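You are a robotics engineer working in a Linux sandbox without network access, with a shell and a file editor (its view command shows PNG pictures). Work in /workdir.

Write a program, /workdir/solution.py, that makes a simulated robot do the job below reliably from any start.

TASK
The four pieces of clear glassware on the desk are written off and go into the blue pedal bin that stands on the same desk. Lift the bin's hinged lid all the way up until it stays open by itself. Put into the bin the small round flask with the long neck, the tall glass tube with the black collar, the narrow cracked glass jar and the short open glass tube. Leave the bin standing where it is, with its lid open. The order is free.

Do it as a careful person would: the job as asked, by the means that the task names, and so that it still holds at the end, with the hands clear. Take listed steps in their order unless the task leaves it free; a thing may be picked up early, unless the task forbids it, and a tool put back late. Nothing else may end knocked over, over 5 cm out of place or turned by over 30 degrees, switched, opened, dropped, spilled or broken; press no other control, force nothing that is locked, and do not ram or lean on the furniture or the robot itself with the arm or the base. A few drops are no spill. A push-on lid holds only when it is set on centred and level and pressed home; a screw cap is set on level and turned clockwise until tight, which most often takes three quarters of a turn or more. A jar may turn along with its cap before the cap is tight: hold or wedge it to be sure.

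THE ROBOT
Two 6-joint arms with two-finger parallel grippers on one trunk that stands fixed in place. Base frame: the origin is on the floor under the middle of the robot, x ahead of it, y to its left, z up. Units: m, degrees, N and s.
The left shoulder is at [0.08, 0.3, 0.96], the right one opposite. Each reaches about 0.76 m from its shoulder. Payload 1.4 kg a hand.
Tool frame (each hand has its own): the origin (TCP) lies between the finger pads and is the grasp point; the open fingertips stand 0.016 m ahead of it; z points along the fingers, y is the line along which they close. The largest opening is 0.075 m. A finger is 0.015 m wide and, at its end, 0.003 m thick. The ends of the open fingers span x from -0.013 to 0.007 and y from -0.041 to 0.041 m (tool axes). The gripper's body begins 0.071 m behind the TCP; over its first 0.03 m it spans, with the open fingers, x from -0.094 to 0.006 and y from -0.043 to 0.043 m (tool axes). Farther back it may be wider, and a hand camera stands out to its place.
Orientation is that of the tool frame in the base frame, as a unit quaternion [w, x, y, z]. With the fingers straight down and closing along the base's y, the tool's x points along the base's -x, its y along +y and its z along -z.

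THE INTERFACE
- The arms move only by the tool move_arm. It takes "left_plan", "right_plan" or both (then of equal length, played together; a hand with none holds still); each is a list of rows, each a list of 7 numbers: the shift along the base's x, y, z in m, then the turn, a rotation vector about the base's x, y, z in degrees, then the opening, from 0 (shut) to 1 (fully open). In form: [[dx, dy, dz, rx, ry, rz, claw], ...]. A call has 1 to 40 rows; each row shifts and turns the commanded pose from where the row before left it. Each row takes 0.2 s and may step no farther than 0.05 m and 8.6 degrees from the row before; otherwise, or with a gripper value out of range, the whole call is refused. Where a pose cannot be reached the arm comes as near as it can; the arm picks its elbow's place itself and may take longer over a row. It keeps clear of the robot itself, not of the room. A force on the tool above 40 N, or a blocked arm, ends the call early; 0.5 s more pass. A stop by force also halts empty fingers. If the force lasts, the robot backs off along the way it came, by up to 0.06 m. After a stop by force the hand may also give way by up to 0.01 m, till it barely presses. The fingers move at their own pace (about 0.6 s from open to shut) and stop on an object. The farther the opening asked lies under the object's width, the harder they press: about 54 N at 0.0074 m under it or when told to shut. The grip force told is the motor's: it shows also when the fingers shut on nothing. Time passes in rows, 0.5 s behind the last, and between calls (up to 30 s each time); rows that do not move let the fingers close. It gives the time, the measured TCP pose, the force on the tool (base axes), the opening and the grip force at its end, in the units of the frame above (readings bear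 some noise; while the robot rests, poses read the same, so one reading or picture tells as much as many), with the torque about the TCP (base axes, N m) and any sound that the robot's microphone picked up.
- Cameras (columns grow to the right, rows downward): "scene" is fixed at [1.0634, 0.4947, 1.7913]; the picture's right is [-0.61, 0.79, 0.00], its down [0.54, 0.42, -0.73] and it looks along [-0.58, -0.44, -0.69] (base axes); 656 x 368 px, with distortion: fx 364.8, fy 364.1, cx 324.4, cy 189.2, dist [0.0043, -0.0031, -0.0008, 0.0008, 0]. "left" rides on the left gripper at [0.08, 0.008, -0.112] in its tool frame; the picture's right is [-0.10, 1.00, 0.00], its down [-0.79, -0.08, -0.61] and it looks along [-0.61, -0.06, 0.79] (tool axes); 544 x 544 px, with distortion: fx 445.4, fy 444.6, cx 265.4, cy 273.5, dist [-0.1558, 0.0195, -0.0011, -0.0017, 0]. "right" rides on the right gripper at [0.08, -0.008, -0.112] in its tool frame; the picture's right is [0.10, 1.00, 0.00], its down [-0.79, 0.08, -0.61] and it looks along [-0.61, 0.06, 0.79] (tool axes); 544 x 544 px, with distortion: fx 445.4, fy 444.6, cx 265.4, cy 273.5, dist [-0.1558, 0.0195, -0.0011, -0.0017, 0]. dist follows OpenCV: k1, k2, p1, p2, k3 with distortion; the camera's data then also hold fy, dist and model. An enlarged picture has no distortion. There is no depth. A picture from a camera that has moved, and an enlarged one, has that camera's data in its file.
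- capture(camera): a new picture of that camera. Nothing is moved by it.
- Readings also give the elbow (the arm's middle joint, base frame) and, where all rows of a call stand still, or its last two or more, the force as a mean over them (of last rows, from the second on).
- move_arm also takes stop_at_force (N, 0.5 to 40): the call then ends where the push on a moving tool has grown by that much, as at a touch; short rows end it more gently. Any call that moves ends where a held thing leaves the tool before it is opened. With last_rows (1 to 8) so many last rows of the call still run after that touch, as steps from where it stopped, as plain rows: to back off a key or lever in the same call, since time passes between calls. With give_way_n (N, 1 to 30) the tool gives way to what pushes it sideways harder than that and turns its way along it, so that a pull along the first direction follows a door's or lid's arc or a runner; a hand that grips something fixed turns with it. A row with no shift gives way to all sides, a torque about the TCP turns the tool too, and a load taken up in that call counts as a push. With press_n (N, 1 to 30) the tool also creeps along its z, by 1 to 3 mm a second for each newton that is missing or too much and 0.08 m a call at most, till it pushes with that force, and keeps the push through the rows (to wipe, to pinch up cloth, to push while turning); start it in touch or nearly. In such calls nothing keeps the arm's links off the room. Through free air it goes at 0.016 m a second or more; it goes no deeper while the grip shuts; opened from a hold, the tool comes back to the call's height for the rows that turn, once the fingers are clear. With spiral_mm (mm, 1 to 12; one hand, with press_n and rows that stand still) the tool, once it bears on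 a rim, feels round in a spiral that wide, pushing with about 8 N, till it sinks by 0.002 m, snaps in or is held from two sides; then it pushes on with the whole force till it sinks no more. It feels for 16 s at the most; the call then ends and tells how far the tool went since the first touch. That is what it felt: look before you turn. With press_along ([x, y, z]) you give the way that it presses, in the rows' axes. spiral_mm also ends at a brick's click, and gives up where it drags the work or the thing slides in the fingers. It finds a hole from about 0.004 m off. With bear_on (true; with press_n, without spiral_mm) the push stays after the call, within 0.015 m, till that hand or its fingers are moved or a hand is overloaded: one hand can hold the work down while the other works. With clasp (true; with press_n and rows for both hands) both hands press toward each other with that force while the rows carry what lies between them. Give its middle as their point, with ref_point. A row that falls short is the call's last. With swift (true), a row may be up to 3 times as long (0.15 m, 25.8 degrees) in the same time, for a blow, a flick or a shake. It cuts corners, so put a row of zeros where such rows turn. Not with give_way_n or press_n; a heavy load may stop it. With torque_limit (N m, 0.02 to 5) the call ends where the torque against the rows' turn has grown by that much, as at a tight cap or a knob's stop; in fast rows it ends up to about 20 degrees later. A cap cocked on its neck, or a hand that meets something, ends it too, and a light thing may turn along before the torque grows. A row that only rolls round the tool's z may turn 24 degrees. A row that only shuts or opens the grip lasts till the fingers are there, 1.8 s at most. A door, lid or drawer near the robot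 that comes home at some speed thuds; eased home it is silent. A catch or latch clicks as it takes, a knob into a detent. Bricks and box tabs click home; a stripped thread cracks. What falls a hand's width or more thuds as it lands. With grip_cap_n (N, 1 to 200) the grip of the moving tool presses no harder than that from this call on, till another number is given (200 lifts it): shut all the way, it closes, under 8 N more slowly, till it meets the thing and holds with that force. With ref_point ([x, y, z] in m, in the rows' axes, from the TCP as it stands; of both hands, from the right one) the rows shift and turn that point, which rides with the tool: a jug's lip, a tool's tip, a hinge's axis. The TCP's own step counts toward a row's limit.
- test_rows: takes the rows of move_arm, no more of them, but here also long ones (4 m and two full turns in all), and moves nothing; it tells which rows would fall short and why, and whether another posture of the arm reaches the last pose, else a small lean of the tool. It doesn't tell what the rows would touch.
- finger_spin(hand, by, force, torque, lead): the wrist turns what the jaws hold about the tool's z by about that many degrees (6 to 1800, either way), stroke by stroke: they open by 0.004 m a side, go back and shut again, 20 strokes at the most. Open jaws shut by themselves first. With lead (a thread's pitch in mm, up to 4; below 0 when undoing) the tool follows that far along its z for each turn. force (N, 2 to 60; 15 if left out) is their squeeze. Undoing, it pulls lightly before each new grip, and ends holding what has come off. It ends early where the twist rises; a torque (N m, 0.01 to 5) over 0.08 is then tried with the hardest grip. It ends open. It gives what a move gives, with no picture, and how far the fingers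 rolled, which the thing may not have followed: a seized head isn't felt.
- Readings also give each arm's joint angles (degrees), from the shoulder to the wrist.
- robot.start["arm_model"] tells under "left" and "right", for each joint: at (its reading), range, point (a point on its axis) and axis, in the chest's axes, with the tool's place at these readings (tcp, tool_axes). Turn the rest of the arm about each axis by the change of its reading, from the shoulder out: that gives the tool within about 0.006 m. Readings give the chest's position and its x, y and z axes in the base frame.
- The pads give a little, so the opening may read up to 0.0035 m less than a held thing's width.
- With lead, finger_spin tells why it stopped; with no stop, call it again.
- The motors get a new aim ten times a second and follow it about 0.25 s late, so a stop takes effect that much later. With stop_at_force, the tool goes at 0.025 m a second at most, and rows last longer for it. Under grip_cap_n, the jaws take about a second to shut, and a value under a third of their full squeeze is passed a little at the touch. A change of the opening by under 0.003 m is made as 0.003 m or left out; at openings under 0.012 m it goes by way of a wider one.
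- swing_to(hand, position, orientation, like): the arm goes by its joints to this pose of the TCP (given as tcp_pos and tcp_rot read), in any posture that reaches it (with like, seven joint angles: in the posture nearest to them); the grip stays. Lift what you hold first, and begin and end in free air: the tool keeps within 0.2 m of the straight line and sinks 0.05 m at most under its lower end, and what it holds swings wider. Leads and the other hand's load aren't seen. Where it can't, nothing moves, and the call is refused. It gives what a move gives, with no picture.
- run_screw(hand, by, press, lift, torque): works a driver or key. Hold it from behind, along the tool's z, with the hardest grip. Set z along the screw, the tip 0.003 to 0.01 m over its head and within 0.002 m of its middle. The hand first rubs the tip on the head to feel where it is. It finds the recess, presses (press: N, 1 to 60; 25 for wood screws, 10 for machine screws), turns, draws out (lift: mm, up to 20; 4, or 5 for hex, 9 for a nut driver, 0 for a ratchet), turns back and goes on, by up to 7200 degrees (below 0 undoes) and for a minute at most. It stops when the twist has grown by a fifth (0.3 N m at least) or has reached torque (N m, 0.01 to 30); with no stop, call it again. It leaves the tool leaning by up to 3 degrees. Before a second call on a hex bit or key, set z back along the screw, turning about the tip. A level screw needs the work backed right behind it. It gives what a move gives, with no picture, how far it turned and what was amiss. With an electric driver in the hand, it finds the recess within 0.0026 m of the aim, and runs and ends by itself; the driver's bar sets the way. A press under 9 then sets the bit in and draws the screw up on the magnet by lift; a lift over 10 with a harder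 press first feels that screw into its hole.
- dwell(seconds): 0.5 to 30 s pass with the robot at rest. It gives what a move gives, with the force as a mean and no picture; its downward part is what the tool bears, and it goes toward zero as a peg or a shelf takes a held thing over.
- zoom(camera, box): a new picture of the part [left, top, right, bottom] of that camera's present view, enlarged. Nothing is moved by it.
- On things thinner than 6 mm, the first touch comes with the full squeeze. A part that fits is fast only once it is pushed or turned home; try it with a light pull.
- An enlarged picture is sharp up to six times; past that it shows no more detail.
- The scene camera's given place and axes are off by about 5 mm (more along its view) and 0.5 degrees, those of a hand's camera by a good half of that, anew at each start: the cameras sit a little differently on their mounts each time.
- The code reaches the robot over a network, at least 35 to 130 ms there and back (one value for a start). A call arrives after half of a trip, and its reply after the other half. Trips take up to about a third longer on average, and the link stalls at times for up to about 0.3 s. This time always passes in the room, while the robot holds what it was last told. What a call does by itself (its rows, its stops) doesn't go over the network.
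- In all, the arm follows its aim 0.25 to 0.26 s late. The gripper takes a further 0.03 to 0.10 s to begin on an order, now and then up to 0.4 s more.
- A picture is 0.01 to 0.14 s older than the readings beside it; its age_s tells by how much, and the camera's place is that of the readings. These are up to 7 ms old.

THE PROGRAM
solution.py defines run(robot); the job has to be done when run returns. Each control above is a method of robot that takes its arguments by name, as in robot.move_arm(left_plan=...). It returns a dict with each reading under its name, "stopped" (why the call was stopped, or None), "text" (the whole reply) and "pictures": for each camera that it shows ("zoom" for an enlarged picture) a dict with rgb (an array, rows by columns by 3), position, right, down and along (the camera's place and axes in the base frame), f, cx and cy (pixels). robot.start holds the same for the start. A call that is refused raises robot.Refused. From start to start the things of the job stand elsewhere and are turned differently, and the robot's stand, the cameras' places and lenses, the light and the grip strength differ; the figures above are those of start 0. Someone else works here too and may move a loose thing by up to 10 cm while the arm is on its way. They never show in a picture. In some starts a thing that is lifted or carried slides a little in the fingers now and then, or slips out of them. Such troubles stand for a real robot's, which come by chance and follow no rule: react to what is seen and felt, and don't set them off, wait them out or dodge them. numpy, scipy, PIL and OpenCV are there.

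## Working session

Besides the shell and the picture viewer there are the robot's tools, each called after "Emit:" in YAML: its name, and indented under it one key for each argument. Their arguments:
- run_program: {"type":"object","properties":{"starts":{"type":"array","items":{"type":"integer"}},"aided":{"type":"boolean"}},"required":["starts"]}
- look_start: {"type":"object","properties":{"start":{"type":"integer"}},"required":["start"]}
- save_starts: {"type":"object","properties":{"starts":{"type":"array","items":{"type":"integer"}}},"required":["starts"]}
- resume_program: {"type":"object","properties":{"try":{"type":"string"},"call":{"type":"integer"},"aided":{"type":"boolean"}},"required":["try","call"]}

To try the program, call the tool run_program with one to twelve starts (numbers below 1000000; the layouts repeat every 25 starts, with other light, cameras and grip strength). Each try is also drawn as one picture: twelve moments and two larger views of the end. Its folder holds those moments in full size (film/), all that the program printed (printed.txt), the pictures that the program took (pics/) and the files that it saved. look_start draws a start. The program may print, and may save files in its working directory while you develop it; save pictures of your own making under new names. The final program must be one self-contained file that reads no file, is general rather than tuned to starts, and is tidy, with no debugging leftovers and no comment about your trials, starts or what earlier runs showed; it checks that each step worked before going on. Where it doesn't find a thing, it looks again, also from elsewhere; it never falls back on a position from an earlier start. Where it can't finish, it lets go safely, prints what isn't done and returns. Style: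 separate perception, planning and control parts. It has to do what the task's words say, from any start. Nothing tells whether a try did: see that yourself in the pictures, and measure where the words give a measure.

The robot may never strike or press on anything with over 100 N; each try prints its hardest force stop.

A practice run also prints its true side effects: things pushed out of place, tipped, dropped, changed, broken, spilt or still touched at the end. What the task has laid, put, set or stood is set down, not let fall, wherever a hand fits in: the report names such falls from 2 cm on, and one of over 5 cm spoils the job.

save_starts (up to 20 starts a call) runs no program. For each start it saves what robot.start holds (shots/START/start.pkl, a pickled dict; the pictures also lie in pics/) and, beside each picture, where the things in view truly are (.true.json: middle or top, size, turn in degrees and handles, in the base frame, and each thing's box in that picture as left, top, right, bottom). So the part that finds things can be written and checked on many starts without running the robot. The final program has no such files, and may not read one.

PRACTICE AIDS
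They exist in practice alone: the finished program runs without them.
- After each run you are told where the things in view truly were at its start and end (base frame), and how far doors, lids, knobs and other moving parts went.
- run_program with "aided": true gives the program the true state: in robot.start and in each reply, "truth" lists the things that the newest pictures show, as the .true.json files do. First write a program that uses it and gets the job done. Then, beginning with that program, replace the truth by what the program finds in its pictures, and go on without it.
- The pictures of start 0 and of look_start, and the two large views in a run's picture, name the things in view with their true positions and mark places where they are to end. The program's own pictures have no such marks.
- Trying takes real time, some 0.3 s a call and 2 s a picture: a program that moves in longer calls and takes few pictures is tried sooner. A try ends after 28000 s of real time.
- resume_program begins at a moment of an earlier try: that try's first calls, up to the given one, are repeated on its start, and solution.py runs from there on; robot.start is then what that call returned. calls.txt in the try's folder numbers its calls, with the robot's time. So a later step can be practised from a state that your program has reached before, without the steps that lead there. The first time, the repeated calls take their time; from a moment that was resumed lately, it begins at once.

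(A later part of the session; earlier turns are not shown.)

```bash
cd /workdir && cat dev/p0*.py && cat dev/p3*.py
```

```text
"""Open the pedal bin's lid and put the four pieces of glassware into the bin.

The file has four parts: shared models, perception, planning and control.
Lengths are in metres and angles in degrees, in the robot's base frame.
"""
from collections import namedtuple
from contextlib import suppress
from dataclasses import dataclass, field, replace

import cv2
import numpy as np
from scipy.ndimage import distance_transform_edt
from scipy.spatial.transform import Rotation, Slerp

# ----------------------------------------------------------------------------
# Shared models
# ----------------------------------------------------------------------------

HANDS = ("left", "right")
UP = np.array([0.0, 0.0, 1.0])
DESK_Z = 0.73
MAX_OPENING = 0.075

# The bin in its own frame: origin under its middle, hinge towards +y.
BIN_RADIUS = 0.125
BODY_RADIUS = 0.1215
PLINTH_TOP = 0.025
BAND_FOOT = 0.337
MOUTH_RADIUS = 0.114
BIN_HEIGHT = 0.345
BIN_FLOOR = 0.023
HINGE = np.array([0.0, 0.125, 0.349])
LID_RADIUS = 0.126
LID_RINGS = ((0.126, 0.0), (0.124, 0.008), (0.10, 0.02), (0.06, 0.028))     # radius, height
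LID_STOP = 94.0
TAB_END = 0.273             # from the hinge to the free edge of the lid's tab

RNG = np.random.default_rng(0)


class Failed(Exception):
    """A step did not work; the message says which."""


class Slipped(Failed):
    """A piece has left the fingers."""

    def __init__(self, piece):
        super().__init__(f"the {piece.kind.name} has slipped out")
        self.piece = piece


@dataclass(frozen=True)
class Kind:
    """A piece of glassware as a solid of revolution."""
    name: str
    profile: tuple          # (height, radius) from the foot to the mouth
    collar: tuple = (0, 0)  # heights between which it is black

    @property
    def length(self):
        return self.profile[-1][0]

    @property
    def rims(self):
        """Height and radius of the thick rings at the foot and the mouth."""
        return (0.002, self.radius(0.0) - 0.0014), (self.length - 0.001, self.radius(self.length) - 0.0009)

    def radius(self, height):
        return np.interp(height, *zip(*self.profile))

    def slope(self, height):
        return (self.radius(height + 0.002) - self.radius(height - 0.002)) / 0.004


FLASK = Kind("flask", ((0.0, 0.019), (0.012, 0.029), (0.038, 0.0305), (0.0745, 0.0076), (0.16, 0.0076)))
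TALL_TUBE = Kind("tall tube with the collar", ((0.0, 0.0155), (0.17, 0.0155)), (0.14, 0.165))
JAR = Kind("cracked jar", ((0.0, 0.0174), (0.125, 0.0174)))
SHORT_TUBE = Kind("short tube", ((0.0, 0.0174), (0.11, 0.0174)))
KINDS = (FLASK, TALL_TUBE, JAR, SHORT_TUBE)


@dataclass(frozen=True, eq=False)
class Piece:
    kind: Kind
    foot: np.ndarray
    axis: np.ndarray = field(default_factory=UP.copy)

    def at(self, height):
        return self.foot + np.multiply.outer(height, self.axis)

    @property
    def middle(self):
        return self.at(self.kind.length / 2)

    @property
    def upright(self):
        return self.axis[2] > 0.7

    def moved(self, shift, turn=np.eye(3)):
        return replace(self, foot=turn @ self.foot + shift, axis=turn @ self.axis)

    def spheres(self):
        """Centres and radii of balls that fill the piece."""
        ends = self.kind.radius([0.0, self.kind.length]) / 2
        heights = np.linspace(ends[0], self.kind.length - ends[1], 9)
        return self.at(heights), self.kind.radius(heights) + 0.001


@dataclass(frozen=True, eq=False)
class Bin:
    foot: np.ndarray
    heading: float = 0.0
    lid: float = 0.0

    @property
    def floor(self):
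        return self.foot + BIN_FLOOR * UP

    def to_base(self, local):
        return self.foot + apply(turn_about(2, self.heading), local)

    def to_local(self, points):
        return (points - self.foot) @ turn_about(2, self.heading)


@dataclass(frozen=True, eq=False)
class Contents:
    """What is in the bin, as places (x, y) measured from its middle."""
    glass: tuple = ()       # where glass shows
    bed: tuple = ()         # along the middle of broad pieces
    blocked: tuple = ()     # where a load was held up


def lid_to_bin(points, angle):
    """Lid frame (origin on the hinge, as the bin's when shut) to bin frame."""
    return HINGE + apply(turn_about(0, -np.asarray(angle)), points)


def norm(vectors):
    return np.sqrt(np.einsum("...i,...i", vectors, vectors))


def unit(vectors):
    return vectors / np.maximum(norm(vectors), 1e-9)[..., None]


def apply(turns, vectors):
    return np.einsum("...ij,...j->...i", turns, vectors)


def stack(*parts):
    return np.stack(np.broadcast_arrays(*parts), axis=-1)


def turn_about(axis, angle):
    """Rotation matrices about the coordinate axis 0, 1 or 2."""
    angle = np.radians(angle)
    i, j = (axis + 1) % 3, (axis + 2) % 3
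    turns = np.zeros(np.shape(angle) + (3, 3))
    turns[..., axis, axis] = 1.0
    turns[..., i, i] = turns[..., j, j] = np.cos(angle)
    turns[..., j, i] = np.sin(angle)
    turns[..., i, j] = -np.sin(angle)
    return turns


def minimise(cost, mean, spread, size=160, rounds=14, first=None):
    """Evolution strategy for a cost that takes a batch of parameter rows."""
    mean = np.array(mean, float)
    covariance = np.diag(np.square(spread).astype(float))
    weights = np.log(size // 6 + 0.5) - np.log(np.arange(1, size // 6 + 1))
    weights /= weights.sum()
    best, lowest = mean, np.inf
    for count in [first or size] + [size] * (rounds - 1):
        root = np.linalg.cholesky(covariance + 1e-14 * np.eye(len(mean)))
        trials = mean + RNG.standard_normal((count, len(mean))) @ root.T
        trials[0] = best
        costs = np.concatenate([cost(trials[i:i + 400]) for i in range(0, count, 400)])
        order = np.argsort(costs)[:len(weights)]
        best, lowest = trials[order[0]], costs[order[0]]
        mean = weights @ trials[order]
        offsets = trials[order] - mean
        covariance = 0.35 * covariance + 0.85 * (offsets.T * weights) @ offsets
    return best, lowest




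# ----------------------------------------------------------------------------
# Control: one arm
# ----------------------------------------------------------------------------

FREE_STEP, CARRY_STEP, NEAR_STEP, TOUCH_STEP = 0.044, 0.034, 0.018, 0.009       # metres a row
GRIP_FORCE = 30.0


class Arm:
    """Moves one arm through true postures, making up for its readings' errors and its friction."""

    def __init__(self, robot, hand, calibration):
        self.robot, self.hand, self.calibration = robot, hand, calibration
        self.reading = robot.start
        self.claw = min(self.opening / MAX_OPENING, 1.0)
        self.load = None
        self.trail = []             # postures passed since the last planned move through free air
        # By how much each joint trails its command: friction either way, and sag.
        self.friction, self.sag = np.array([0.23, 0.52, 0.5, 0.45, 0.27, 0.3]), np.zeros(6)
        self.rest()

    def rest(self):
        """Take the pose that is read as the one commanded and wanted."""
        self.command = read_pose(self.reading, self.hand)
        self.goal = self.joints

    @property
    def read_joints(self):
        swing, shoulder, _, elbow, bend, side, roll = self.reading[self.hand + "_joint angles"]
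        mirror = -1 if self.hand == "left" else 1
        return np.array([mirror * swing, shoulder, elbow, bend, mirror * (side - 90), mirror * roll])

    @property
    def joints(self):
        return self.read_joints + self.calibration.offsets(self.hand)

    @property
    def pose(self):
        return tool_pose(self.hand, self.joints)

    @property
    def lag(self):
        return joints_for(self.hand, *self.command) - self.read_joints - self.sag

    @property
    def miss(self):
        """From where the tool was last sent to where it has got."""
        return self.pose[0] - tool_pose(self.hand, self.goal)[0]

    @property
    def opening(self):
        return self.reading[self.hand + "_opening"]

    @property
    def body(self):
        return Body(self.hand, self.opening, self.load)

    def send(self, rows, **options):
        for first in range(0, len(rows), 40):
            plan = [[*map(float, row), float(self.claw)] for row in rows[first:first + 40]]
            try:
                self.reading = self.robot.move_arm(**{self.hand + "_plan": plan}, **options)
            except self.robot.Refused as refusal:
                raise Failed(f"a move of the {self.hand} arm was refused: {refusal}") from refusal
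            stopped = self.reading["stopped"]
            if stopped:
                self.rest()
            if self.load and ("left the tool" in (stopped or "") or self.opening < self.load.kind.radius(1.0)):
                piece, self.load = self.load.moved(*self.pose), None
                raise Slipped(piece)
            if stopped:
                raise Failed(f"the {self.hand} arm stopped: {stopped}")

    def run_through(self, aims, step):
        """Command these joint readings one after the other at `step` a row, easing in and out."""
        places, turns = tool_pose(self.hand, aims)
        places = np.vstack([self.command[0], places])
        turns = Rotation.from_matrix(np.concatenate([self.command[1][None], turns]))
        swings = (turns[1:] * turns[:-1].inv()).as_rotvec(degrees=True)
        rows = np.maximum(norm(np.diff(places, axis=0)) / step, norm(swings) / (190 * step))
        progress = np.concatenate([[0], np.cumsum(rows + 1e-6)])
        count = int(progress[-1]) + 3
        pace = np.minimum(np.minimum(np.arange(count), np.arange(count)[::-1]) + 1, 3)
        marks = np.concatenate([[0], np.cumsum(pace) / pace.sum()]) * progress[-1]
        places = np.column_stack([np.interp(marks, progress, column) for column in places.T])
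        turns = Slerp(progress, turns)(np.minimum(marks, progress[-1]))
        self.command = places[-1], turns[-1].as_matrix()
        self.send(np.hstack([np.diff(places, axis=0),
                             (turns[1:] * turns[:-1].inv()).as_rotvec(degrees=True)]))

    def follow(self, path, step):
        """Pass through these postures, leading each joint by what it trails in its direction."""
        self.trail += [self.joints, *path[:-1]]
        leads = [self.lag]
        for move in np.diff(path, axis=0, prepend=[self.joints]):
            leads.append(np.clip(leads[-1] + 3 * move, -self.friction, self.friction))
        self.goal = path[-1]
        self.run_through(path - self.calibration.offsets(self.hand) + leads[1:] + self.sag, step)
        if norm(self.miss) < 0.01:
            surplus = 0.2 * np.clip(self.lag - leads[-1], -0.5, 0.5)
            self.sag = self.sag + surplus
            self.friction = np.clip(self.friction + surplus * leads[-1] / self.friction, 0.1, 1.2)

    def travel(self, world, goal):
        """Go to a posture by a planned path."""
        if np.abs(goal - self.joints).max() < 2.0:
            return
        try:
            self.follow(plan_path(world, self.body, self.joints, goal)[1:], CARRY_STEP if self.load else FREE_STEP)
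        finally:
            self.trail = []
        if norm(self.miss) > 0.03:
            raise Failed(f"the {self.hand} arm did not arrive")

    def slide(self, tcp, axes=None, step=NEAR_STEP):
        """Go straight to a pose."""
        start, turn = self.pose
        turns = Rotation.from_matrix([turn, turn if axes is None else axes])
        share = np.linspace(0, 1, int(norm(tcp - start) / 0.008) + 2)[1:]
        self.follow(joints_for(self.hand, start + np.outer(share, tcp - start),
                               Slerp([0, 1], turns)(share).as_matrix()), step)

    def retrace(self):
        """Back out to where the last planned move ended."""
        if self.trail:
            self.follow(np.array(self.trail[::-1]), NEAR_STEP)
            self.trail = []

    def height_over(self, floor):
        return lowest_point(self.body, self.joints)[1] - floor

    def lower(self, path, floor):
        """Take the load down this path and on to the floor, or till something holds the hand up."""
        try:
            for first in range(0, len(path), 3):
                self.follow(path[first:first + 3], TOUCH_STEP)
                if self.miss[2] > 0.013:
                    return
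            tcp, axes = tool_pose(self.hand, self.goal)
            for sunk in (0.005, 0.01, 0.015, 0.02):
                if self.height_over(floor) > -0.002 and self.miss[2] < 0.008:
                    self.follow(joints_for(self.hand, tcp[None] - sunk * UP, axes), TOUCH_STEP)
        except Failed:
            if self.load is None:
                raise

    def let_go(self):
        """Take the push off the load and open the fingers a little."""
        if norm(self.miss) > 0.005:
            self.follow(self.joints[None], TOUCH_STEP)
        width, self.load = self.opening, None
        self.set_opening(width + 0.006, rows=2)
        self.set_opening(width + 0.024, rows=2)

    def set_opening(self, opening, rows=6):
        self.claw = float(np.clip(opening / MAX_OPENING, 0, 1))
        self.send(np.zeros((rows, 6)), grip_cap_n=GRIP_FORCE)
# ----------------------------------------------------------------------------
# Control
# ----------------------------------------------------------------------------

FREE_STEP, NEAR_STEP, TOUCH_STEP = 0.03, 0.014, 0.008   # metres a row
GRIP_FORCE = 25.0


class Arm:
    """Sends one arm along poses and keeps track of the pose last commanded."""

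    def __init__(self, robot, hand):
        self.robot, self.hand = robot, hand
        self.reading = robot.start
        self.aim = self.pose
        self.claw = min(self.opening / MAX_OPENING, 1.0)
        self.load = None

    @property
    def pose(self):
        w, x, y, z = self.reading[self.hand + "_tcp_rot"]
        return (np.array(self.reading[self.hand + "_tcp_pos"]),
                Rotation.from_quat([x, y, z, w]).as_matrix())

    @property
    def opening(self):
        return self.reading[self.hand + "_opening"]

    @property
    def joints(self):
        return joints_for(self.hand, *self.aim)

    @property
    def body(self):
        return Body(self.hand, self.opening, self.load)

    def send(self, rows, **options):
        for first in range(0, len(rows), 40):
            plan = [[*map(float, row), float(self.claw)] for row in rows[first:first + 40]]
            self.reading = self.robot.move_arm(**{self.hand + "_plan": plan}, **options)
            if self.reading["stopped"]:
                self.aim = self.pose
                raise Failed(f"the {self.hand} arm stopped: {self.reading['stopped']}")

    def follow(self, places, turns, step):
        """Pass through these poses at `step` a row, easing in and out."""
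        places = np.vstack([self.aim[0], places])
        turns = Rotation.from_matrix(np.concatenate([self.aim[1][None], turns]))
        swings = (turns[1:] * turns[:-1].inv()).as_rotvec(degrees=True)
        rows = np.maximum(norm(np.diff(places, axis=0)) / step, norm(swings) / (200 * step))
        progress = np.concatenate([[0], np.cumsum(rows + 1e-6)])
        count = int(progress[-1]) + 3
        pace = np.minimum(np.minimum(np.arange(count), np.arange(count)[::-1]) + 1, 3)
        marks = np.concatenate([[0], np.cumsum(pace) / pace.sum()]) * progress[-1]
        places = np.column_stack([np.interp(marks, progress, column) for column in places.T])
        turns = Slerp(progress, turns)(marks)
        self.send(np.hstack([np.diff(places, axis=0),
                             (turns[1:] * turns[:-1].inv()).as_rotvec(degrees=True)]))
        self.aim = places[-1], turns[-1].as_matrix()

    def follow_joints(self, path, step):
        self.follow(*tool_pose(self.hand, path), step)
        if norm(self.pose[0] - self.aim[0]) > 0.035:
            self.aim = self.pose
            raise Failed(f"the {self.hand} arm did not arrive")

    def travel(self, world, goal):
        if np.abs(goal - self.joints).max() > 0.5:
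            self.follow_joints(plan_path(world, self.body, self.joints, goal), FREE_STEP)

    def slide(self, tcp, axes=None, step=NEAR_STEP):
        self.follow(tcp[None], (self.aim[1] if axes is None else axes)[None], step)

    def settle(self, tcp, within=0.004):
        """Make up for what the soft joints leave of a move to `tcp`."""
        for _ in range(2):
            error = tcp - self.pose[0]
            if norm(error) > within:
                self.slide(self.aim[0] + 0.8 * error * min(1, 0.015 / norm(error)), step=TOUCH_STEP)

    def set_opening(self, opening):
        self.claw = float(np.clip(opening / MAX_OPENING, 0, 1))
        self.send(np.zeros((6, 6)), grip_cap_n=GRIP_FORCE)


class Job:
    def __init__(self, robot):
        self.robot = robot
        self.eyes = Eyes(robot)
        self.arms = {hand: Arm(robot, hand) for hand in HANDS}
        self.bin = None
        self.pieces = {}
        self.binned = set()
        # From the scene camera's places to where each arm's readings meet them.
        self.offsets = {}

    def world(self, hand):
        idle = self.arms[HANDS[1 - HANDS.index(hand)]]
        world = World(self.bin, tuple(self.pieces.values()), arm_rods(idle.hand, idle.joints))
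        return world.shifted(self.offsets.get(hand, np.zeros(3)))

    def unfold(self):
        """Draw both hands back from the desk and up."""
        for arm in self.arms.values():
            arm.follow_joints(np.linspace(arm.joints, PARKED, 30), FREE_STEP)

    def park(self, hand):
        self.arms[hand].travel(self.world(hand), PARKED)

    def survey(self):
        self.bin = self.eyes.find_bin(self.bin)
        wanted = [kind for kind in KINDS if kind not in self.binned]
        self.pieces.update({p.kind: p for p in self.eyes.find_pieces(self.bin, wanted)})

    def sight_bin(self, hand):
        """Measure the bin from where this hand is now."""
        seen = self.eyes.bin_from(hand, self.arms[hand].pose[0], self.world(hand).bin)
        self.offsets[hand] = seen.foot - self.bin.foot
        return seen

    def inspect_bin(self, hand):
        arm, world = self.arms[hand], self.world(hand)
        target = world.bin.to_base(np.array([0.0, 0.0, BIN_HEIGHT]))
        arm.travel(world, plan_view(world, arm.body, target, 0.36, bearing(hand, target), 5))
        return self.sight_bin(hand)

    def open_lid(self):
        strokes = [plan_lid_stroke(self.world(hand), hand) for hand in HANDS]
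        stroke = min(filter(None, strokes), key=lambda s: s.cost)
        hand, arm = stroke.hand, self.arms[stroke.hand]
        arm.set_opening(0.0)
        self.inspect_bin(hand)
        stroke = plan_lid_stroke(self.world(hand), hand)
        arm.travel(self.world(hand), joints_for(hand, *stroke.ready_pose(self.world(hand).bin, 0.06)))
        bin_ = self.sight_bin(hand)
        arm.slide(*stroke.ready_pose(bin_, 0.025))
        bin_ = self.sight_bin(hand)
        tcp, axes = stroke.ready_pose(bin_, 0.0)
        arm.slide(tcp, axes, TOUCH_STEP)
        arm.settle(tcp)
        self.sight_bin(hand)
        marks = [0, 10, 25, 50, 75, 88, LID_STOP + 2]
        for start, end in zip(marks, marks[1:]):
            arm.follow(*stroke.pose(bin_, np.linspace(start, end, 12)), TOUCH_STEP)
            self.bin = self.eyes.find_bin(self.bin)
            print('lid', end, self.bin.lid, ((arm.pose[0] - arm.aim[0]) * 1000).round(), self.bin.foot, self.bin.heading)
        arm.slide(arm.aim[0] - 0.06 * bin_.to_base(np.array([0.5, 1.0, 0.0])) + 0.06 * bin_.foot)
        self.bin = self.eyes.find_bin(self.bin)
        self.inspect_bin(hand)
        self.park(hand)

    def choose(self):
        options = []
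        for kind in self.pieces:
            for hand in HANDS:
                world = self.world(hand)
                piece = next(p for p in world.pieces if p.kind is kind)
                grasp = plan_grasp(world, hand, piece)
                if grasp:
                    options.append((grasp.cost, kind, hand))
        return min(options, key=lambda o: o[0])[1:]

    def bin_piece(self, kind, hand):
        arm = self.arms[hand]
        if hand not in self.offsets:
            self.inspect_bin(hand)
        world = self.world(hand)
        piece = next(p for p in world.pieces if p.kind is kind)
        grasp = plan_grasp(world, hand, piece)
        arm.set_opening(MAX_OPENING)
        yaw = np.degrees(np.arctan2(grasp.axes[1, 2], grasp.axes[0, 2]))
        arm.travel(world, plan_view(world, arm.body, piece.middle, 0.31, yaw, 25))
        piece = self.eyes.piece_from(hand, arm.pose[0], piece, world)
        back = retreat_direction(grasp.axes)
        arm.travel(world, joints_for(hand, grasp.tcp(piece) + STAND_OFF * back, grasp.axes))
        piece = self.eyes.piece_from(hand, arm.pose[0], piece, world)
        arm.slide(grasp.tcp(piece) + 0.035 * back)
        piece = self.eyes.piece_from(hand, arm.pose[0], piece, world)
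        arm.slide(grasp.tcp(piece), step=TOUCH_STEP)
        arm.settle(grasp.tcp(piece))
        piece = self.eyes.piece_from(hand, arm.pose[0], piece, world)
        arm.set_opening(0.0)
        print(kind.name, hand, 'grip', arm.opening, arm.reading[hand + '_grasp_force'])
        arm.load = held(piece, *arm.pose)
        del self.pieces[kind]
        arm.slide(arm.aim[0] + LIFT * UP)
        self.eyes.piece_from(hand, arm.pose[0], piece, world)
        world = self.world(hand)
        delivery = plan_delivery(world, arm.body)
        arm.travel(world, delivery.way_in[0])
        self.eyes.piece_from(hand, arm.pose[0], piece, world)
        arm.follow_joints(delivery.way_in, NEAR_STEP)
        self.sight_bin(hand)
        arm.set_opening(arm.opening + 0.025)
        print('released', arm.reading.get('heard'), ((arm.pose[0] - arm.aim[0]) * 1000).round())
        arm.load = None
        self.binned.add(kind)
        self.park(hand)

    def run(self):
        self.unfold()
        self.survey()
        self.open_lid()
        while self.pieces:
            self.survey()
            self.bin_piece(*self.choose())


def run(robot):
    Job(robot).run()
```

```bash
cd /workdir && mv dev/p2_old.py dev/p3_old.py tmp/ ; sed -n 1,380p dev/p2.py
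```

```text
# ----------------------------------------------------------------------------
# Planning: kinematics and collision model
# ----------------------------------------------------------------------------

UPPER_ARM, FOREARM, WRIST_LINK = 0.264, 0.2523, 0.074
SHOULDER_OFFSET = 0.02
ELBOW_BEND = 13.8
WRIST_TO_TCP = np.array([0.044, 0.0, 0.1663])
FINGERTIP = np.array([-0.002, 0.0, 0.008])
# Working ranges, kept inside the joints' ends and away from singular postures.
JOINT_LOW = np.array([-85.0, -60.0, 19.0, -84.0, -75.0, -115.0])
JOINT_HIGH = np.array([85.0, 100.0, 160.0, 84.0, 75.0, 115.0])
PARKED = np.array([0.0, -28.0, 118.0, 55.0, 0.0, 0.0])

# Balls (x, y, z, radius) along the edges of each part, in that part's frame.
# A finger's y counts from its pad.
FINGER_BALLS = np.array(
    [(0.001, -0.001, 0.011, 0.005), (-0.006, -0.001, 0.010, 0.005),
     (0.001, 0.001, -0.008, 0.005), (-0.018, 0.001, -0.011, 0.005),
     (0.001, 0.006, -0.027, 0.005), (-0.036, 0.007, -0.031, 0.005),
     (0.000, 0.014, -0.046, 0.006), (-0.058, 0.014, -0.049, 0.006)]
    + [(x, 0.021, -0.064, 0.006) for x in (0.0, -0.029, -0.059, -0.088)])
PALM_BALLS = np.array(
    [(x, y, -0.086, 0.012) for x in (-0.004, -0.031, -0.057, -0.084) for y in (-0.033, 0.033)]
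    + [(-0.004, 0.0, -0.086, 0.012), (-0.084, 0.0, -0.086, 0.012), (-0.082, 0.0, -0.112, 0.014)]
    + [(-0.044, 0.0, z, 0.03) for z in (-0.115, -0.135, -0.155, -0.175)]
    + [(x, 0.0, -0.124 + x / 14, 0.008) for x in (0.005, 0.025, 0.045, 0.063)]
    + [(0.085, 0.0, -0.118, 0.017)])
WRIST_BALLS = np.array([(0, 0, 0, 0.034), (0, 0, 0.02, 0.026), (0, 0, 0.04, 0.025),
                        (-0.062, 0, 0.074, 0.038)])
FOREARM_BALLS = np.array([(-0.05 * (1 - z / FOREARM), 0, z, min(0.038, 0.082 - z / 5))
                          for z in (0.04, 0.09, 0.13, 0.16, 0.185, 0.205, 0.22, 0.235)]
                         + [(0, 0, 0, 0.045)])
TIP_BALLS = 8               # the first balls of a hand: the ends of both fingers


def other_hand(hand):
    return HANDS[1 - HANDS.index(hand)]


def arm_base(hand):
    return np.array([0.06, 0.3 if hand == "left" else -0.3, 0.96])


def attitude(yaw, pitch, roll=0.0):
    """Tool axes: fingers towards `yaw`, `pitch` below level, rolled about themselves."""
    return turn_about(2, yaw) @ turn_about(1, 90.0 + np.asarray(pitch)) @ turn_about(2, roll)


def bearing(hand, point):
    offset = point - arm_base(hand)
    return np.degrees(np.arctan2(offset[..., 1], offset[..., 0]))


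def link_frames(hand, q):
    """Origins and axes of the upper arm, forearm, wrist link and tool."""
    swing = turn_about(2, q[..., 0])
    upper = swing @ turn_about(1, q[..., 1])
    fore = swing @ turn_about(1, q[..., 1] + q[..., 2] - ELBOW_BEND)
    link = swing @ turn_about(1, q[..., 1] + q[..., 2] + q[..., 3])
    tool = link @ turn_about(0, q[..., 4]) @ turn_about(2, q[..., 5])
    shoulder = arm_base(hand) + SHOULDER_OFFSET * swing[..., 0]
    elbow = shoulder + UPPER_ARM * upper[..., 2]
    wrist = elbow + FOREARM * fore[..., 2]
    tcp = wrist + WRIST_LINK * link[..., 2] + tool @ WRIST_TO_TCP
    return (shoulder, upper), (elbow, fore), (wrist, link), (tcp, tool)


def tool_pose(hand, q):
    return link_frames(hand, q)[-1]


def joints_for(hand, tcp, axes):
    """Joint angles for tool poses; a pose too far away gives an elbow beyond its range."""
    centre = tcp - axes @ WRIST_TO_TCP - arm_base(hand)
    swing = np.degrees(np.arctan2(centre[..., 1], centre[..., 0]))
    rest = turn_about(2, -swing) @ axes
    lean = np.arctan2(rest[..., 0, 2], rest[..., 2, 2]) % (2 * np.pi)
    side = np.arcsin(np.clip(-rest[..., 1, 2], -1, 1))
    roll = np.arctan2(rest[..., 1, 0], rest[..., 1, 1])
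    out = np.hypot(centre[..., 0], centre[..., 1]) - SHOULDER_OFFSET - WRIST_LINK * np.sin(lean)
    up = centre[..., 2] - WRIST_LINK * np.cos(lean)
    cosine = (out ** 2 + up ** 2 - UPPER_ARM ** 2 - FOREARM ** 2) / (2 * UPPER_ARM * FOREARM)
    bend = np.arccos(np.clip(cosine, -1, 1)) - np.maximum(cosine - 1, 0)
    shoulder = np.arctan2(out, up) - np.arctan2(FOREARM * np.sin(bend),
                                                UPPER_ARM + FOREARM * np.cos(bend))
    elbow = bend + np.radians(ELBOW_BEND)
    return stack(swing, *np.degrees(np.broadcast_arrays(
        shoulder, elbow, lean - shoulder - elbow, side, roll)))


def overreach(q, spare=0.0):
    """Degrees by which postures lie outside the working ranges less `spare`."""
    return np.maximum(np.maximum(JOINT_LOW + spare - q, q - JOINT_HIGH + spare), 0).sum(-1)


@dataclass(frozen=True, eq=False)
class Body:
    """An arm with its finger opening and the piece that it holds (in the tool frame)."""
    hand: str
    opening: float = MAX_OPENING
    load: Piece = None

    def tool_balls(self):
        fingers = np.repeat(FINGER_BALLS, 2, axis=0)
        fingers[:, 1] = (fingers[:, 1] + self.opening / 2) * np.resize([1, -1], len(fingers))
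        parts = [fingers, PALM_BALLS]
        if self.load is not None:
            parts.append(np.column_stack(self.load.spheres()))
        return np.vstack(parts)

    def balls(self, q):
        """Centres (..., n, 3) and radii (n) of the balls that cover it; the tool's come first."""
        _, elbow, wrist, tool = link_frames(self.hand, q)
        groups = (tool, self.tool_balls()), (wrist, WRIST_BALLS), (elbow, FOREARM_BALLS)
        centres = [origin[..., None, :] + balls[:, :3] @ np.swapaxes(axes, -1, -2)
                   for (origin, axes), balls in groups]
        return np.concatenate(centres, -2), np.concatenate([b[:, 3] for _, b in groups])


def corner_gap(*excesses):
    """Signed distance to a convex solid, from the distances beyond each of its faces."""
    outside = np.sqrt(sum(np.maximum(e, 0) ** 2 for e in excesses))
    return outside + np.minimum(np.maximum.reduce(np.broadcast_arrays(*excesses)), 0)


def box_gap(points, low, high):
    return corner_gap(*(np.maximum(low[i] - points[..., i], points[..., i] - high[i])
                        for i in range(3)))


def rod_gap(points, start, end, radius):
    line = end - start
    offset = points - start
    share = np.clip(np.einsum("...i,...i", offset, line) / norm(line) ** 2, 0, 1)
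    return norm(offset - share[..., None] * line) - radius


def piece_gap(points, piece):
    offset = points - piece.foot
    height = offset @ piece.axis
    out = np.sqrt(np.maximum(norm(offset) ** 2 - height ** 2, 0))
    length = piece.kind.length
    gap = corner_gap(out - piece.kind.radius(length), np.abs(height - length / 2) - length / 2)
    belly, radius = max(piece.kind.profile, key=lambda ring: ring[1])
    return np.minimum(gap, np.hypot(out, height - belly) - radius - 0.002) if belly else gap


def bin_gap(points, bin_):
    """Distance to the bin's wall, hinge and pedal."""
    local = bin_.to_local(points)
    out = np.hypot(local[..., 0], local[..., 1])
    wall = corner_gap(np.maximum(out - BIN_RADIUS, MOUTH_RADIUS - out), local[..., 2] - BIN_HEIGHT)
    hinge = box_gap(local, (-0.045, 0.112, 0.31), (0.045, 0.135, 0.365))
    pedal = box_gap(local, (-0.043, -0.178, 0.0), (0.043, -0.12, 0.048))
    return np.minimum(wall, np.minimum(hinge, pedal))


def lid_gap(points, bin_, angle):
    """Distance to the lid with its tab; `angle` broadcasts against the points."""
    x, y, z = np.moveaxis(bin_.to_local(points) - HINGE, -1, 0)
    sine, cosine = np.sin(np.radians(angle)), np.cos(np.radians(angle))
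    along, above = z * sine - y * cosine, z * cosine + y * sine
    out = np.hypot(x, along - LID_RADIUS)
    disc = corner_gap(out - LID_RADIUS, np.abs(above - 0.006) - 0.009)
    dome = corner_gap(out - 0.1, np.abs(above - 0.018) - 0.018)
    tab = corner_gap(np.abs(x) - 0.04, np.abs(along - TAB_END + 0.02) - 0.02,
                     np.abs(above - 0.003) - 0.005)
    return np.minimum(disc, np.minimum(dome, tab))


@dataclass(frozen=True, eq=False)
class World:
    """What an arm has to keep clear of."""
    bin: Bin
    pieces: tuple
    idle_arm: tuple         # (start, end, radius) rods
    unseen: float = 0.0     # height of what may stand anywhere on the desk

    @property
    def desk(self):
        return self.bin.foot[2]

    def without(self, kind):
        return replace(self, pieces=tuple(p for p in self.pieces if p.kind is not kind))

    def desk_gap(self, points):
        return corner_gap(0.42 - points[..., 0], points[..., 2] - self.desk - self.unseen)

    def fixed_gap(self, points):
        """Distance to the robot's trunk, its idle arm and the bounds of the workplace."""
        x, y, z = np.moveaxis(points, -1, 0)
        sides = [0.0] + [piece.middle[1] for piece in self.pieces]
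        gaps = [corner_gap(x - 0.14, z - 0.895), np.hypot(x, y) - 0.035, 0.89 - x,
                max(0.5, max(sides) + 0.25) - y, y - min(-0.7, min(sides) - 0.25)]
        return np.minimum.reduce(gaps + [rod_gap(points, *rod) for rod in self.idle_arm])

    def things_gap(self, points):
        return np.minimum.reduce([bin_gap(points, self.bin), self.fixed_gap(points)]
                                 + [piece_gap(points, piece) for piece in self.pieces])

    def gap(self, points):
        return np.minimum.reduce([self.things_gap(points), self.desk_gap(points),
                                  lid_gap(points, self.bin, self.bin.lid)])


def arm_rods(body, q):
    """Coarse rods (start, end, radius) round an arm, without its load."""
    (shoulder, _), (elbow, fore), (wrist, link), (tcp, axes) = link_frames(body.hand, q)
    rods = [(shoulder, elbow, 0.055), (elbow + fore @ [-0.04, 0.0, 0.0], wrist, 0.055),
            (wrist, wrist + link @ [-0.05, 0.0, 0.074], 0.045)]
    for start, end, radius in (((0.0, 0.0, 0.0), (-0.035, 0.0, -0.055), body.opening / 2 + 0.014),
                               ((-0.07, 0.0, -0.085), (-0.018, 0.0, -0.085), 0.048),
                               ((-0.044, 0.0, -0.11), (-0.044, 0.0, -0.19), 0.04),
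                               ((0.0, 0.0, -0.124), (0.085, 0.0, -0.118), 0.02)):
        rods.append((tcp + axes @ start, tcp + axes @ end, radius))
    return tuple(rods)


def self_gap(body, q, centres, radii):
    """Distance from the tool and its load to the arm's own foot and upper arm."""
    (shoulder, _), (elbow, _), _, _ = link_frames(body.hand, q)
    count = len(body.tool_balls())
    gaps = rod_gap(centres[..., :count, :], shoulder[..., None, :], elbow[..., None, :], 0.045)
    return (gaps - radii[:count]).min(-1)


def clearance(world, body, q):
    centres, radii = body.balls(q)
    return np.minimum((world.gap(centres) - radii).min(-1), self_gap(body, q, centres, radii))


def lack(value, wanted):
    """Squared shortfall, in centimetres."""
    return (100 * np.maximum(wanted - value, 0)) ** 2


# ----------------------------------------------------------------------------
# Planning: free moves, views and the lid's arc
# ----------------------------------------------------------------------------

ROOMY, TIGHT = 0.05, 0.02   # wanted and least clearance of a free move
CAMERA_PLACE = np.array([0.08, 0.0, -0.112])
CAMERA_DIP = 20.0           # from the fingers to the clear part of the picture


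def plan_path(world, body, start, goal):
    """A smooth joint path that keeps clear, and keeps a load over the desk where it can."""
    ends = clearance(world, body, np.array([start, goal]))
    least = min(TIGHT, ends.min() - 0.004)
    allowed = overreach(np.array([start, goal])).max() + 2.0

    def paths(bends, count):
        t = np.linspace(0, 1, count)[:, None]
        waves = np.sin(np.pi * t * [1, 2, 3])
        return start + t * (goal - start) + waves @ bends.reshape(-1, 3, 6)

    def cost(bends):
        q = paths(bends, 22)
        tcp, axes = tool_pose(body.hand, q)
        steps = norm(np.diff(tcp, axis=1)) + 0.002 * norm(np.diff(q, axis=1))
        from_start = np.pad(np.cumsum(steps, axis=1), ((0, 0), (1, 0)))
        wanted = np.minimum(ROOMY, np.minimum(ends[0] + 0.3 * from_start,
                                              ends[1] + 0.3 * (from_start[:, -1:] - from_start)))
        trouble = lack(clearance(world, body, q), wanted) + 0.3 * overreach(q) ** 2
        if body.load is not None:
            load_x = (tcp + axes @ body.load.middle)[..., 0]
            trouble += 0.03 * lack(load_x, min(load_x[0, 0], load_x[0, -1]))
        return 60 * (steps ** 2).sum(1) + 2 * trouble.mean(1) + trouble.max(1)

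    found = []
    for scale in (0.5, 1.0, 1.5):
        spread = scale * np.outer([1.0, 0.4, 0.2], [15, 20, 25, 25, 15, 10]).ravel()
        bends, value = minimise(cost, np.zeros(18), spread, size=72, rounds=16, first=200)
        path = paths(bends, 120)[0]
        gap = clearance(world, body, path).min()
        if gap >= least and overreach(path).max() <= allowed:
            found.append((value, path))
            if gap >= min(0.8 * ROOMY, ends.min() - 0.004):
                break
    if not found:
        raise Failed(f"no clear path for the {body.hand} arm")
    return min(found, key=lambda pair: pair[0])[1]


def plan_view(world, body, target, distance, yaw, dip, roll=0.0):
    """A posture whose hand camera has `target` in clear view, from about this direction."""
    def postures(p):
        sight = attitude(p[:, 0], p[:, 1], p[:, 3])
        axes = sight @ turn_about(1, CAMERA_DIP)
        camera = target - p[:, 2:3] * sight[..., 2]
        return joints_for(body.hand, camera - axes @ CAMERA_PLACE, axes), camera

    def cost(p):
        q, camera = postures(p)
        line = np.linspace(camera, target, 9, axis=1)[:, :6]
        hidden = np.minimum(bin_gap(line, world.bin), lid_gap(line, world.bin, world.bin.lid))
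        return (lack(clearance(world, body, q), ROOMY + 0.015) + overreach(q, 8) ** 2
                + lack(hidden.min(1), 0.03) + (np.square((p - wish) / tolerance)).sum(1))

    wish, tolerance = np.array([yaw, dip, distance, roll]), np.array([20, 12, 0.04, 15])
    best, _ = minimise(cost, wish, tolerance, first=400)
    q = postures(best[None])[0][0]
    if overreach(q) > 0 or clearance(world, body, q) < 0.035:
        raise Failed(f"no place from which the {body.hand} hand can look")
    return q


def plan_peek(world, body):
    """A posture whose hand camera stands over the open bin and looks at its floor."""
    def cost(q):
        tcp, axes = tool_pose(body.hand, q)
        line = world.bin.floor - tcp - axes @ CAMERA_PLACE
        sight = apply(np.swapaxes(axes @ turn_about(1, -CAMERA_DIP - 2), -1, -2), unit(line))
        return (lack(clearance(world, body, q), 0.04) + overreach(q, 3) ** 2
                + lack(MOUTH_RADIUS - norm(line[:, :2]), 0.03) / 2 + lack(line[:, 2], -0.5)
                + np.square((sight - UP) / [0.05, 0.16, 0.1]).sum(1))

    seeds = [[bearing(body.hand, world.bin.foot), 35, 45, 70, 0, roll] for roll in (-100, 100)]
    q, _ = min((minimise(cost, seed, [5, 8, 10, 8, 15, 10], first=400) for seed in seeds),
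               key=lambda pair: pair[1])
    if overreach(q) > 0 or clearance(world, body, q) < 0.022:
        raise Failed(f"the {body.hand} camera does not get over the bin")
    return q


@dataclass(frozen=True, eq=False)
class LidStroke:
    """Shut fingertips go under the lid's tab and push the lid round its hinge."""
    hand: str
    shape: np.ndarray       # yaw, pitch and roll at the start, halfway and the end; last contact
    cost: float = 0.0

    def pose(self, bin_, angle):
        tcp, axes = stroke_poses(self.shape[None], bin_, np.atleast_1d(angle).astype(float))
        return (tcp[0], axes[0]) if np.ndim(angle) else (tcp[0, 0], axes[0, 0])

    def ready_pose(self, bin_, away):
        tcp, axes = ready_poses(self.shape[None], bin_, away)
        return tcp[0], axes[0]


def stroke_poses(shapes, bin_, angles):
    t = np.clip(angles / LID_STOP, 0, 1)[:, None]
    blend = np.hstack([(1 - t) * (1 - 2 * t), 4 * t * (1 - t), t * (2 * t - 1)])
    yaw, pitch, roll = np.moveaxis(blend @ shapes[:, :9].reshape(-1, 3, 3), -1, 0)
    axes = attitude(yaw + bin_.heading, pitch, roll)
    along = np.interp(angles, [5, 20], [2 * BIN_RADIUS + 0.004, 2 * BIN_RADIUS - 0.012])
    slide = np.interp(angles, [25, 85], [0.0, 1.0])
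    contact = stack(slide * shapes[:, 9:10], -(along + slide * (shapes[:, 10:11] - along)), -0.008)
    return bin_.to_base(lid_to_bin(contact, angles)) - axes @ FINGERTIP, axes


def ready_poses(shapes, bin_, away):
    """Below the tab and `away` from the bin's wall."""
    tcp, axes = stroke_poses(shapes, bin_, np.zeros(1))
    return tcp[:, 0] + bin_.to_base(np.array([0.0, -away, -0.025])) - bin_.foot, axes[:, 0]


def plan_lid_stroke(world, hand):
    bin_, body = world.bin, Body(hand, 0.0)
    angles = np.array([0, 0, 0, 12, 25, 40, 55, 70, 82, LID_STOP + 2.0])
    wish = np.array([35, -5, 90, 35, -15, 45, 45, -20, 0, -0.01, 0.235])
    tolerance = np.array([20, 12, 15, 25, 20, 30, 25, 20, 30, 0.04, 0.04])

    def measures(shapes):
        tcp, axes = stroke_poses(shapes, bin_, angles)
        tcp[:, 0], tcp[:, 1] = (ready_poses(shapes, bin_, away)[0] for away in (0.06, 0.0))
        q = joints_for(hand, tcp, axes)
        centres, radii = body.balls(q)
        lid = lid_gap(centres, bin_, angles[:, None]) - radii
        rest = np.minimum(world.things_gap(centres), world.desk_gap(centres)) - radii
        gaps = np.minimum(lid, rest)
        fingers = gaps[..., TIP_BALLS:2 * len(FINGER_BALLS)].min((1, 2))
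        palm = np.minimum(gaps[..., 2 * len(FINGER_BALLS):].min(2),
                          self_gap(body, q, centres, radii)).min(1)
        return q, fingers, palm

    def cost(shapes):
        q, fingers, palm = measures(shapes)
```

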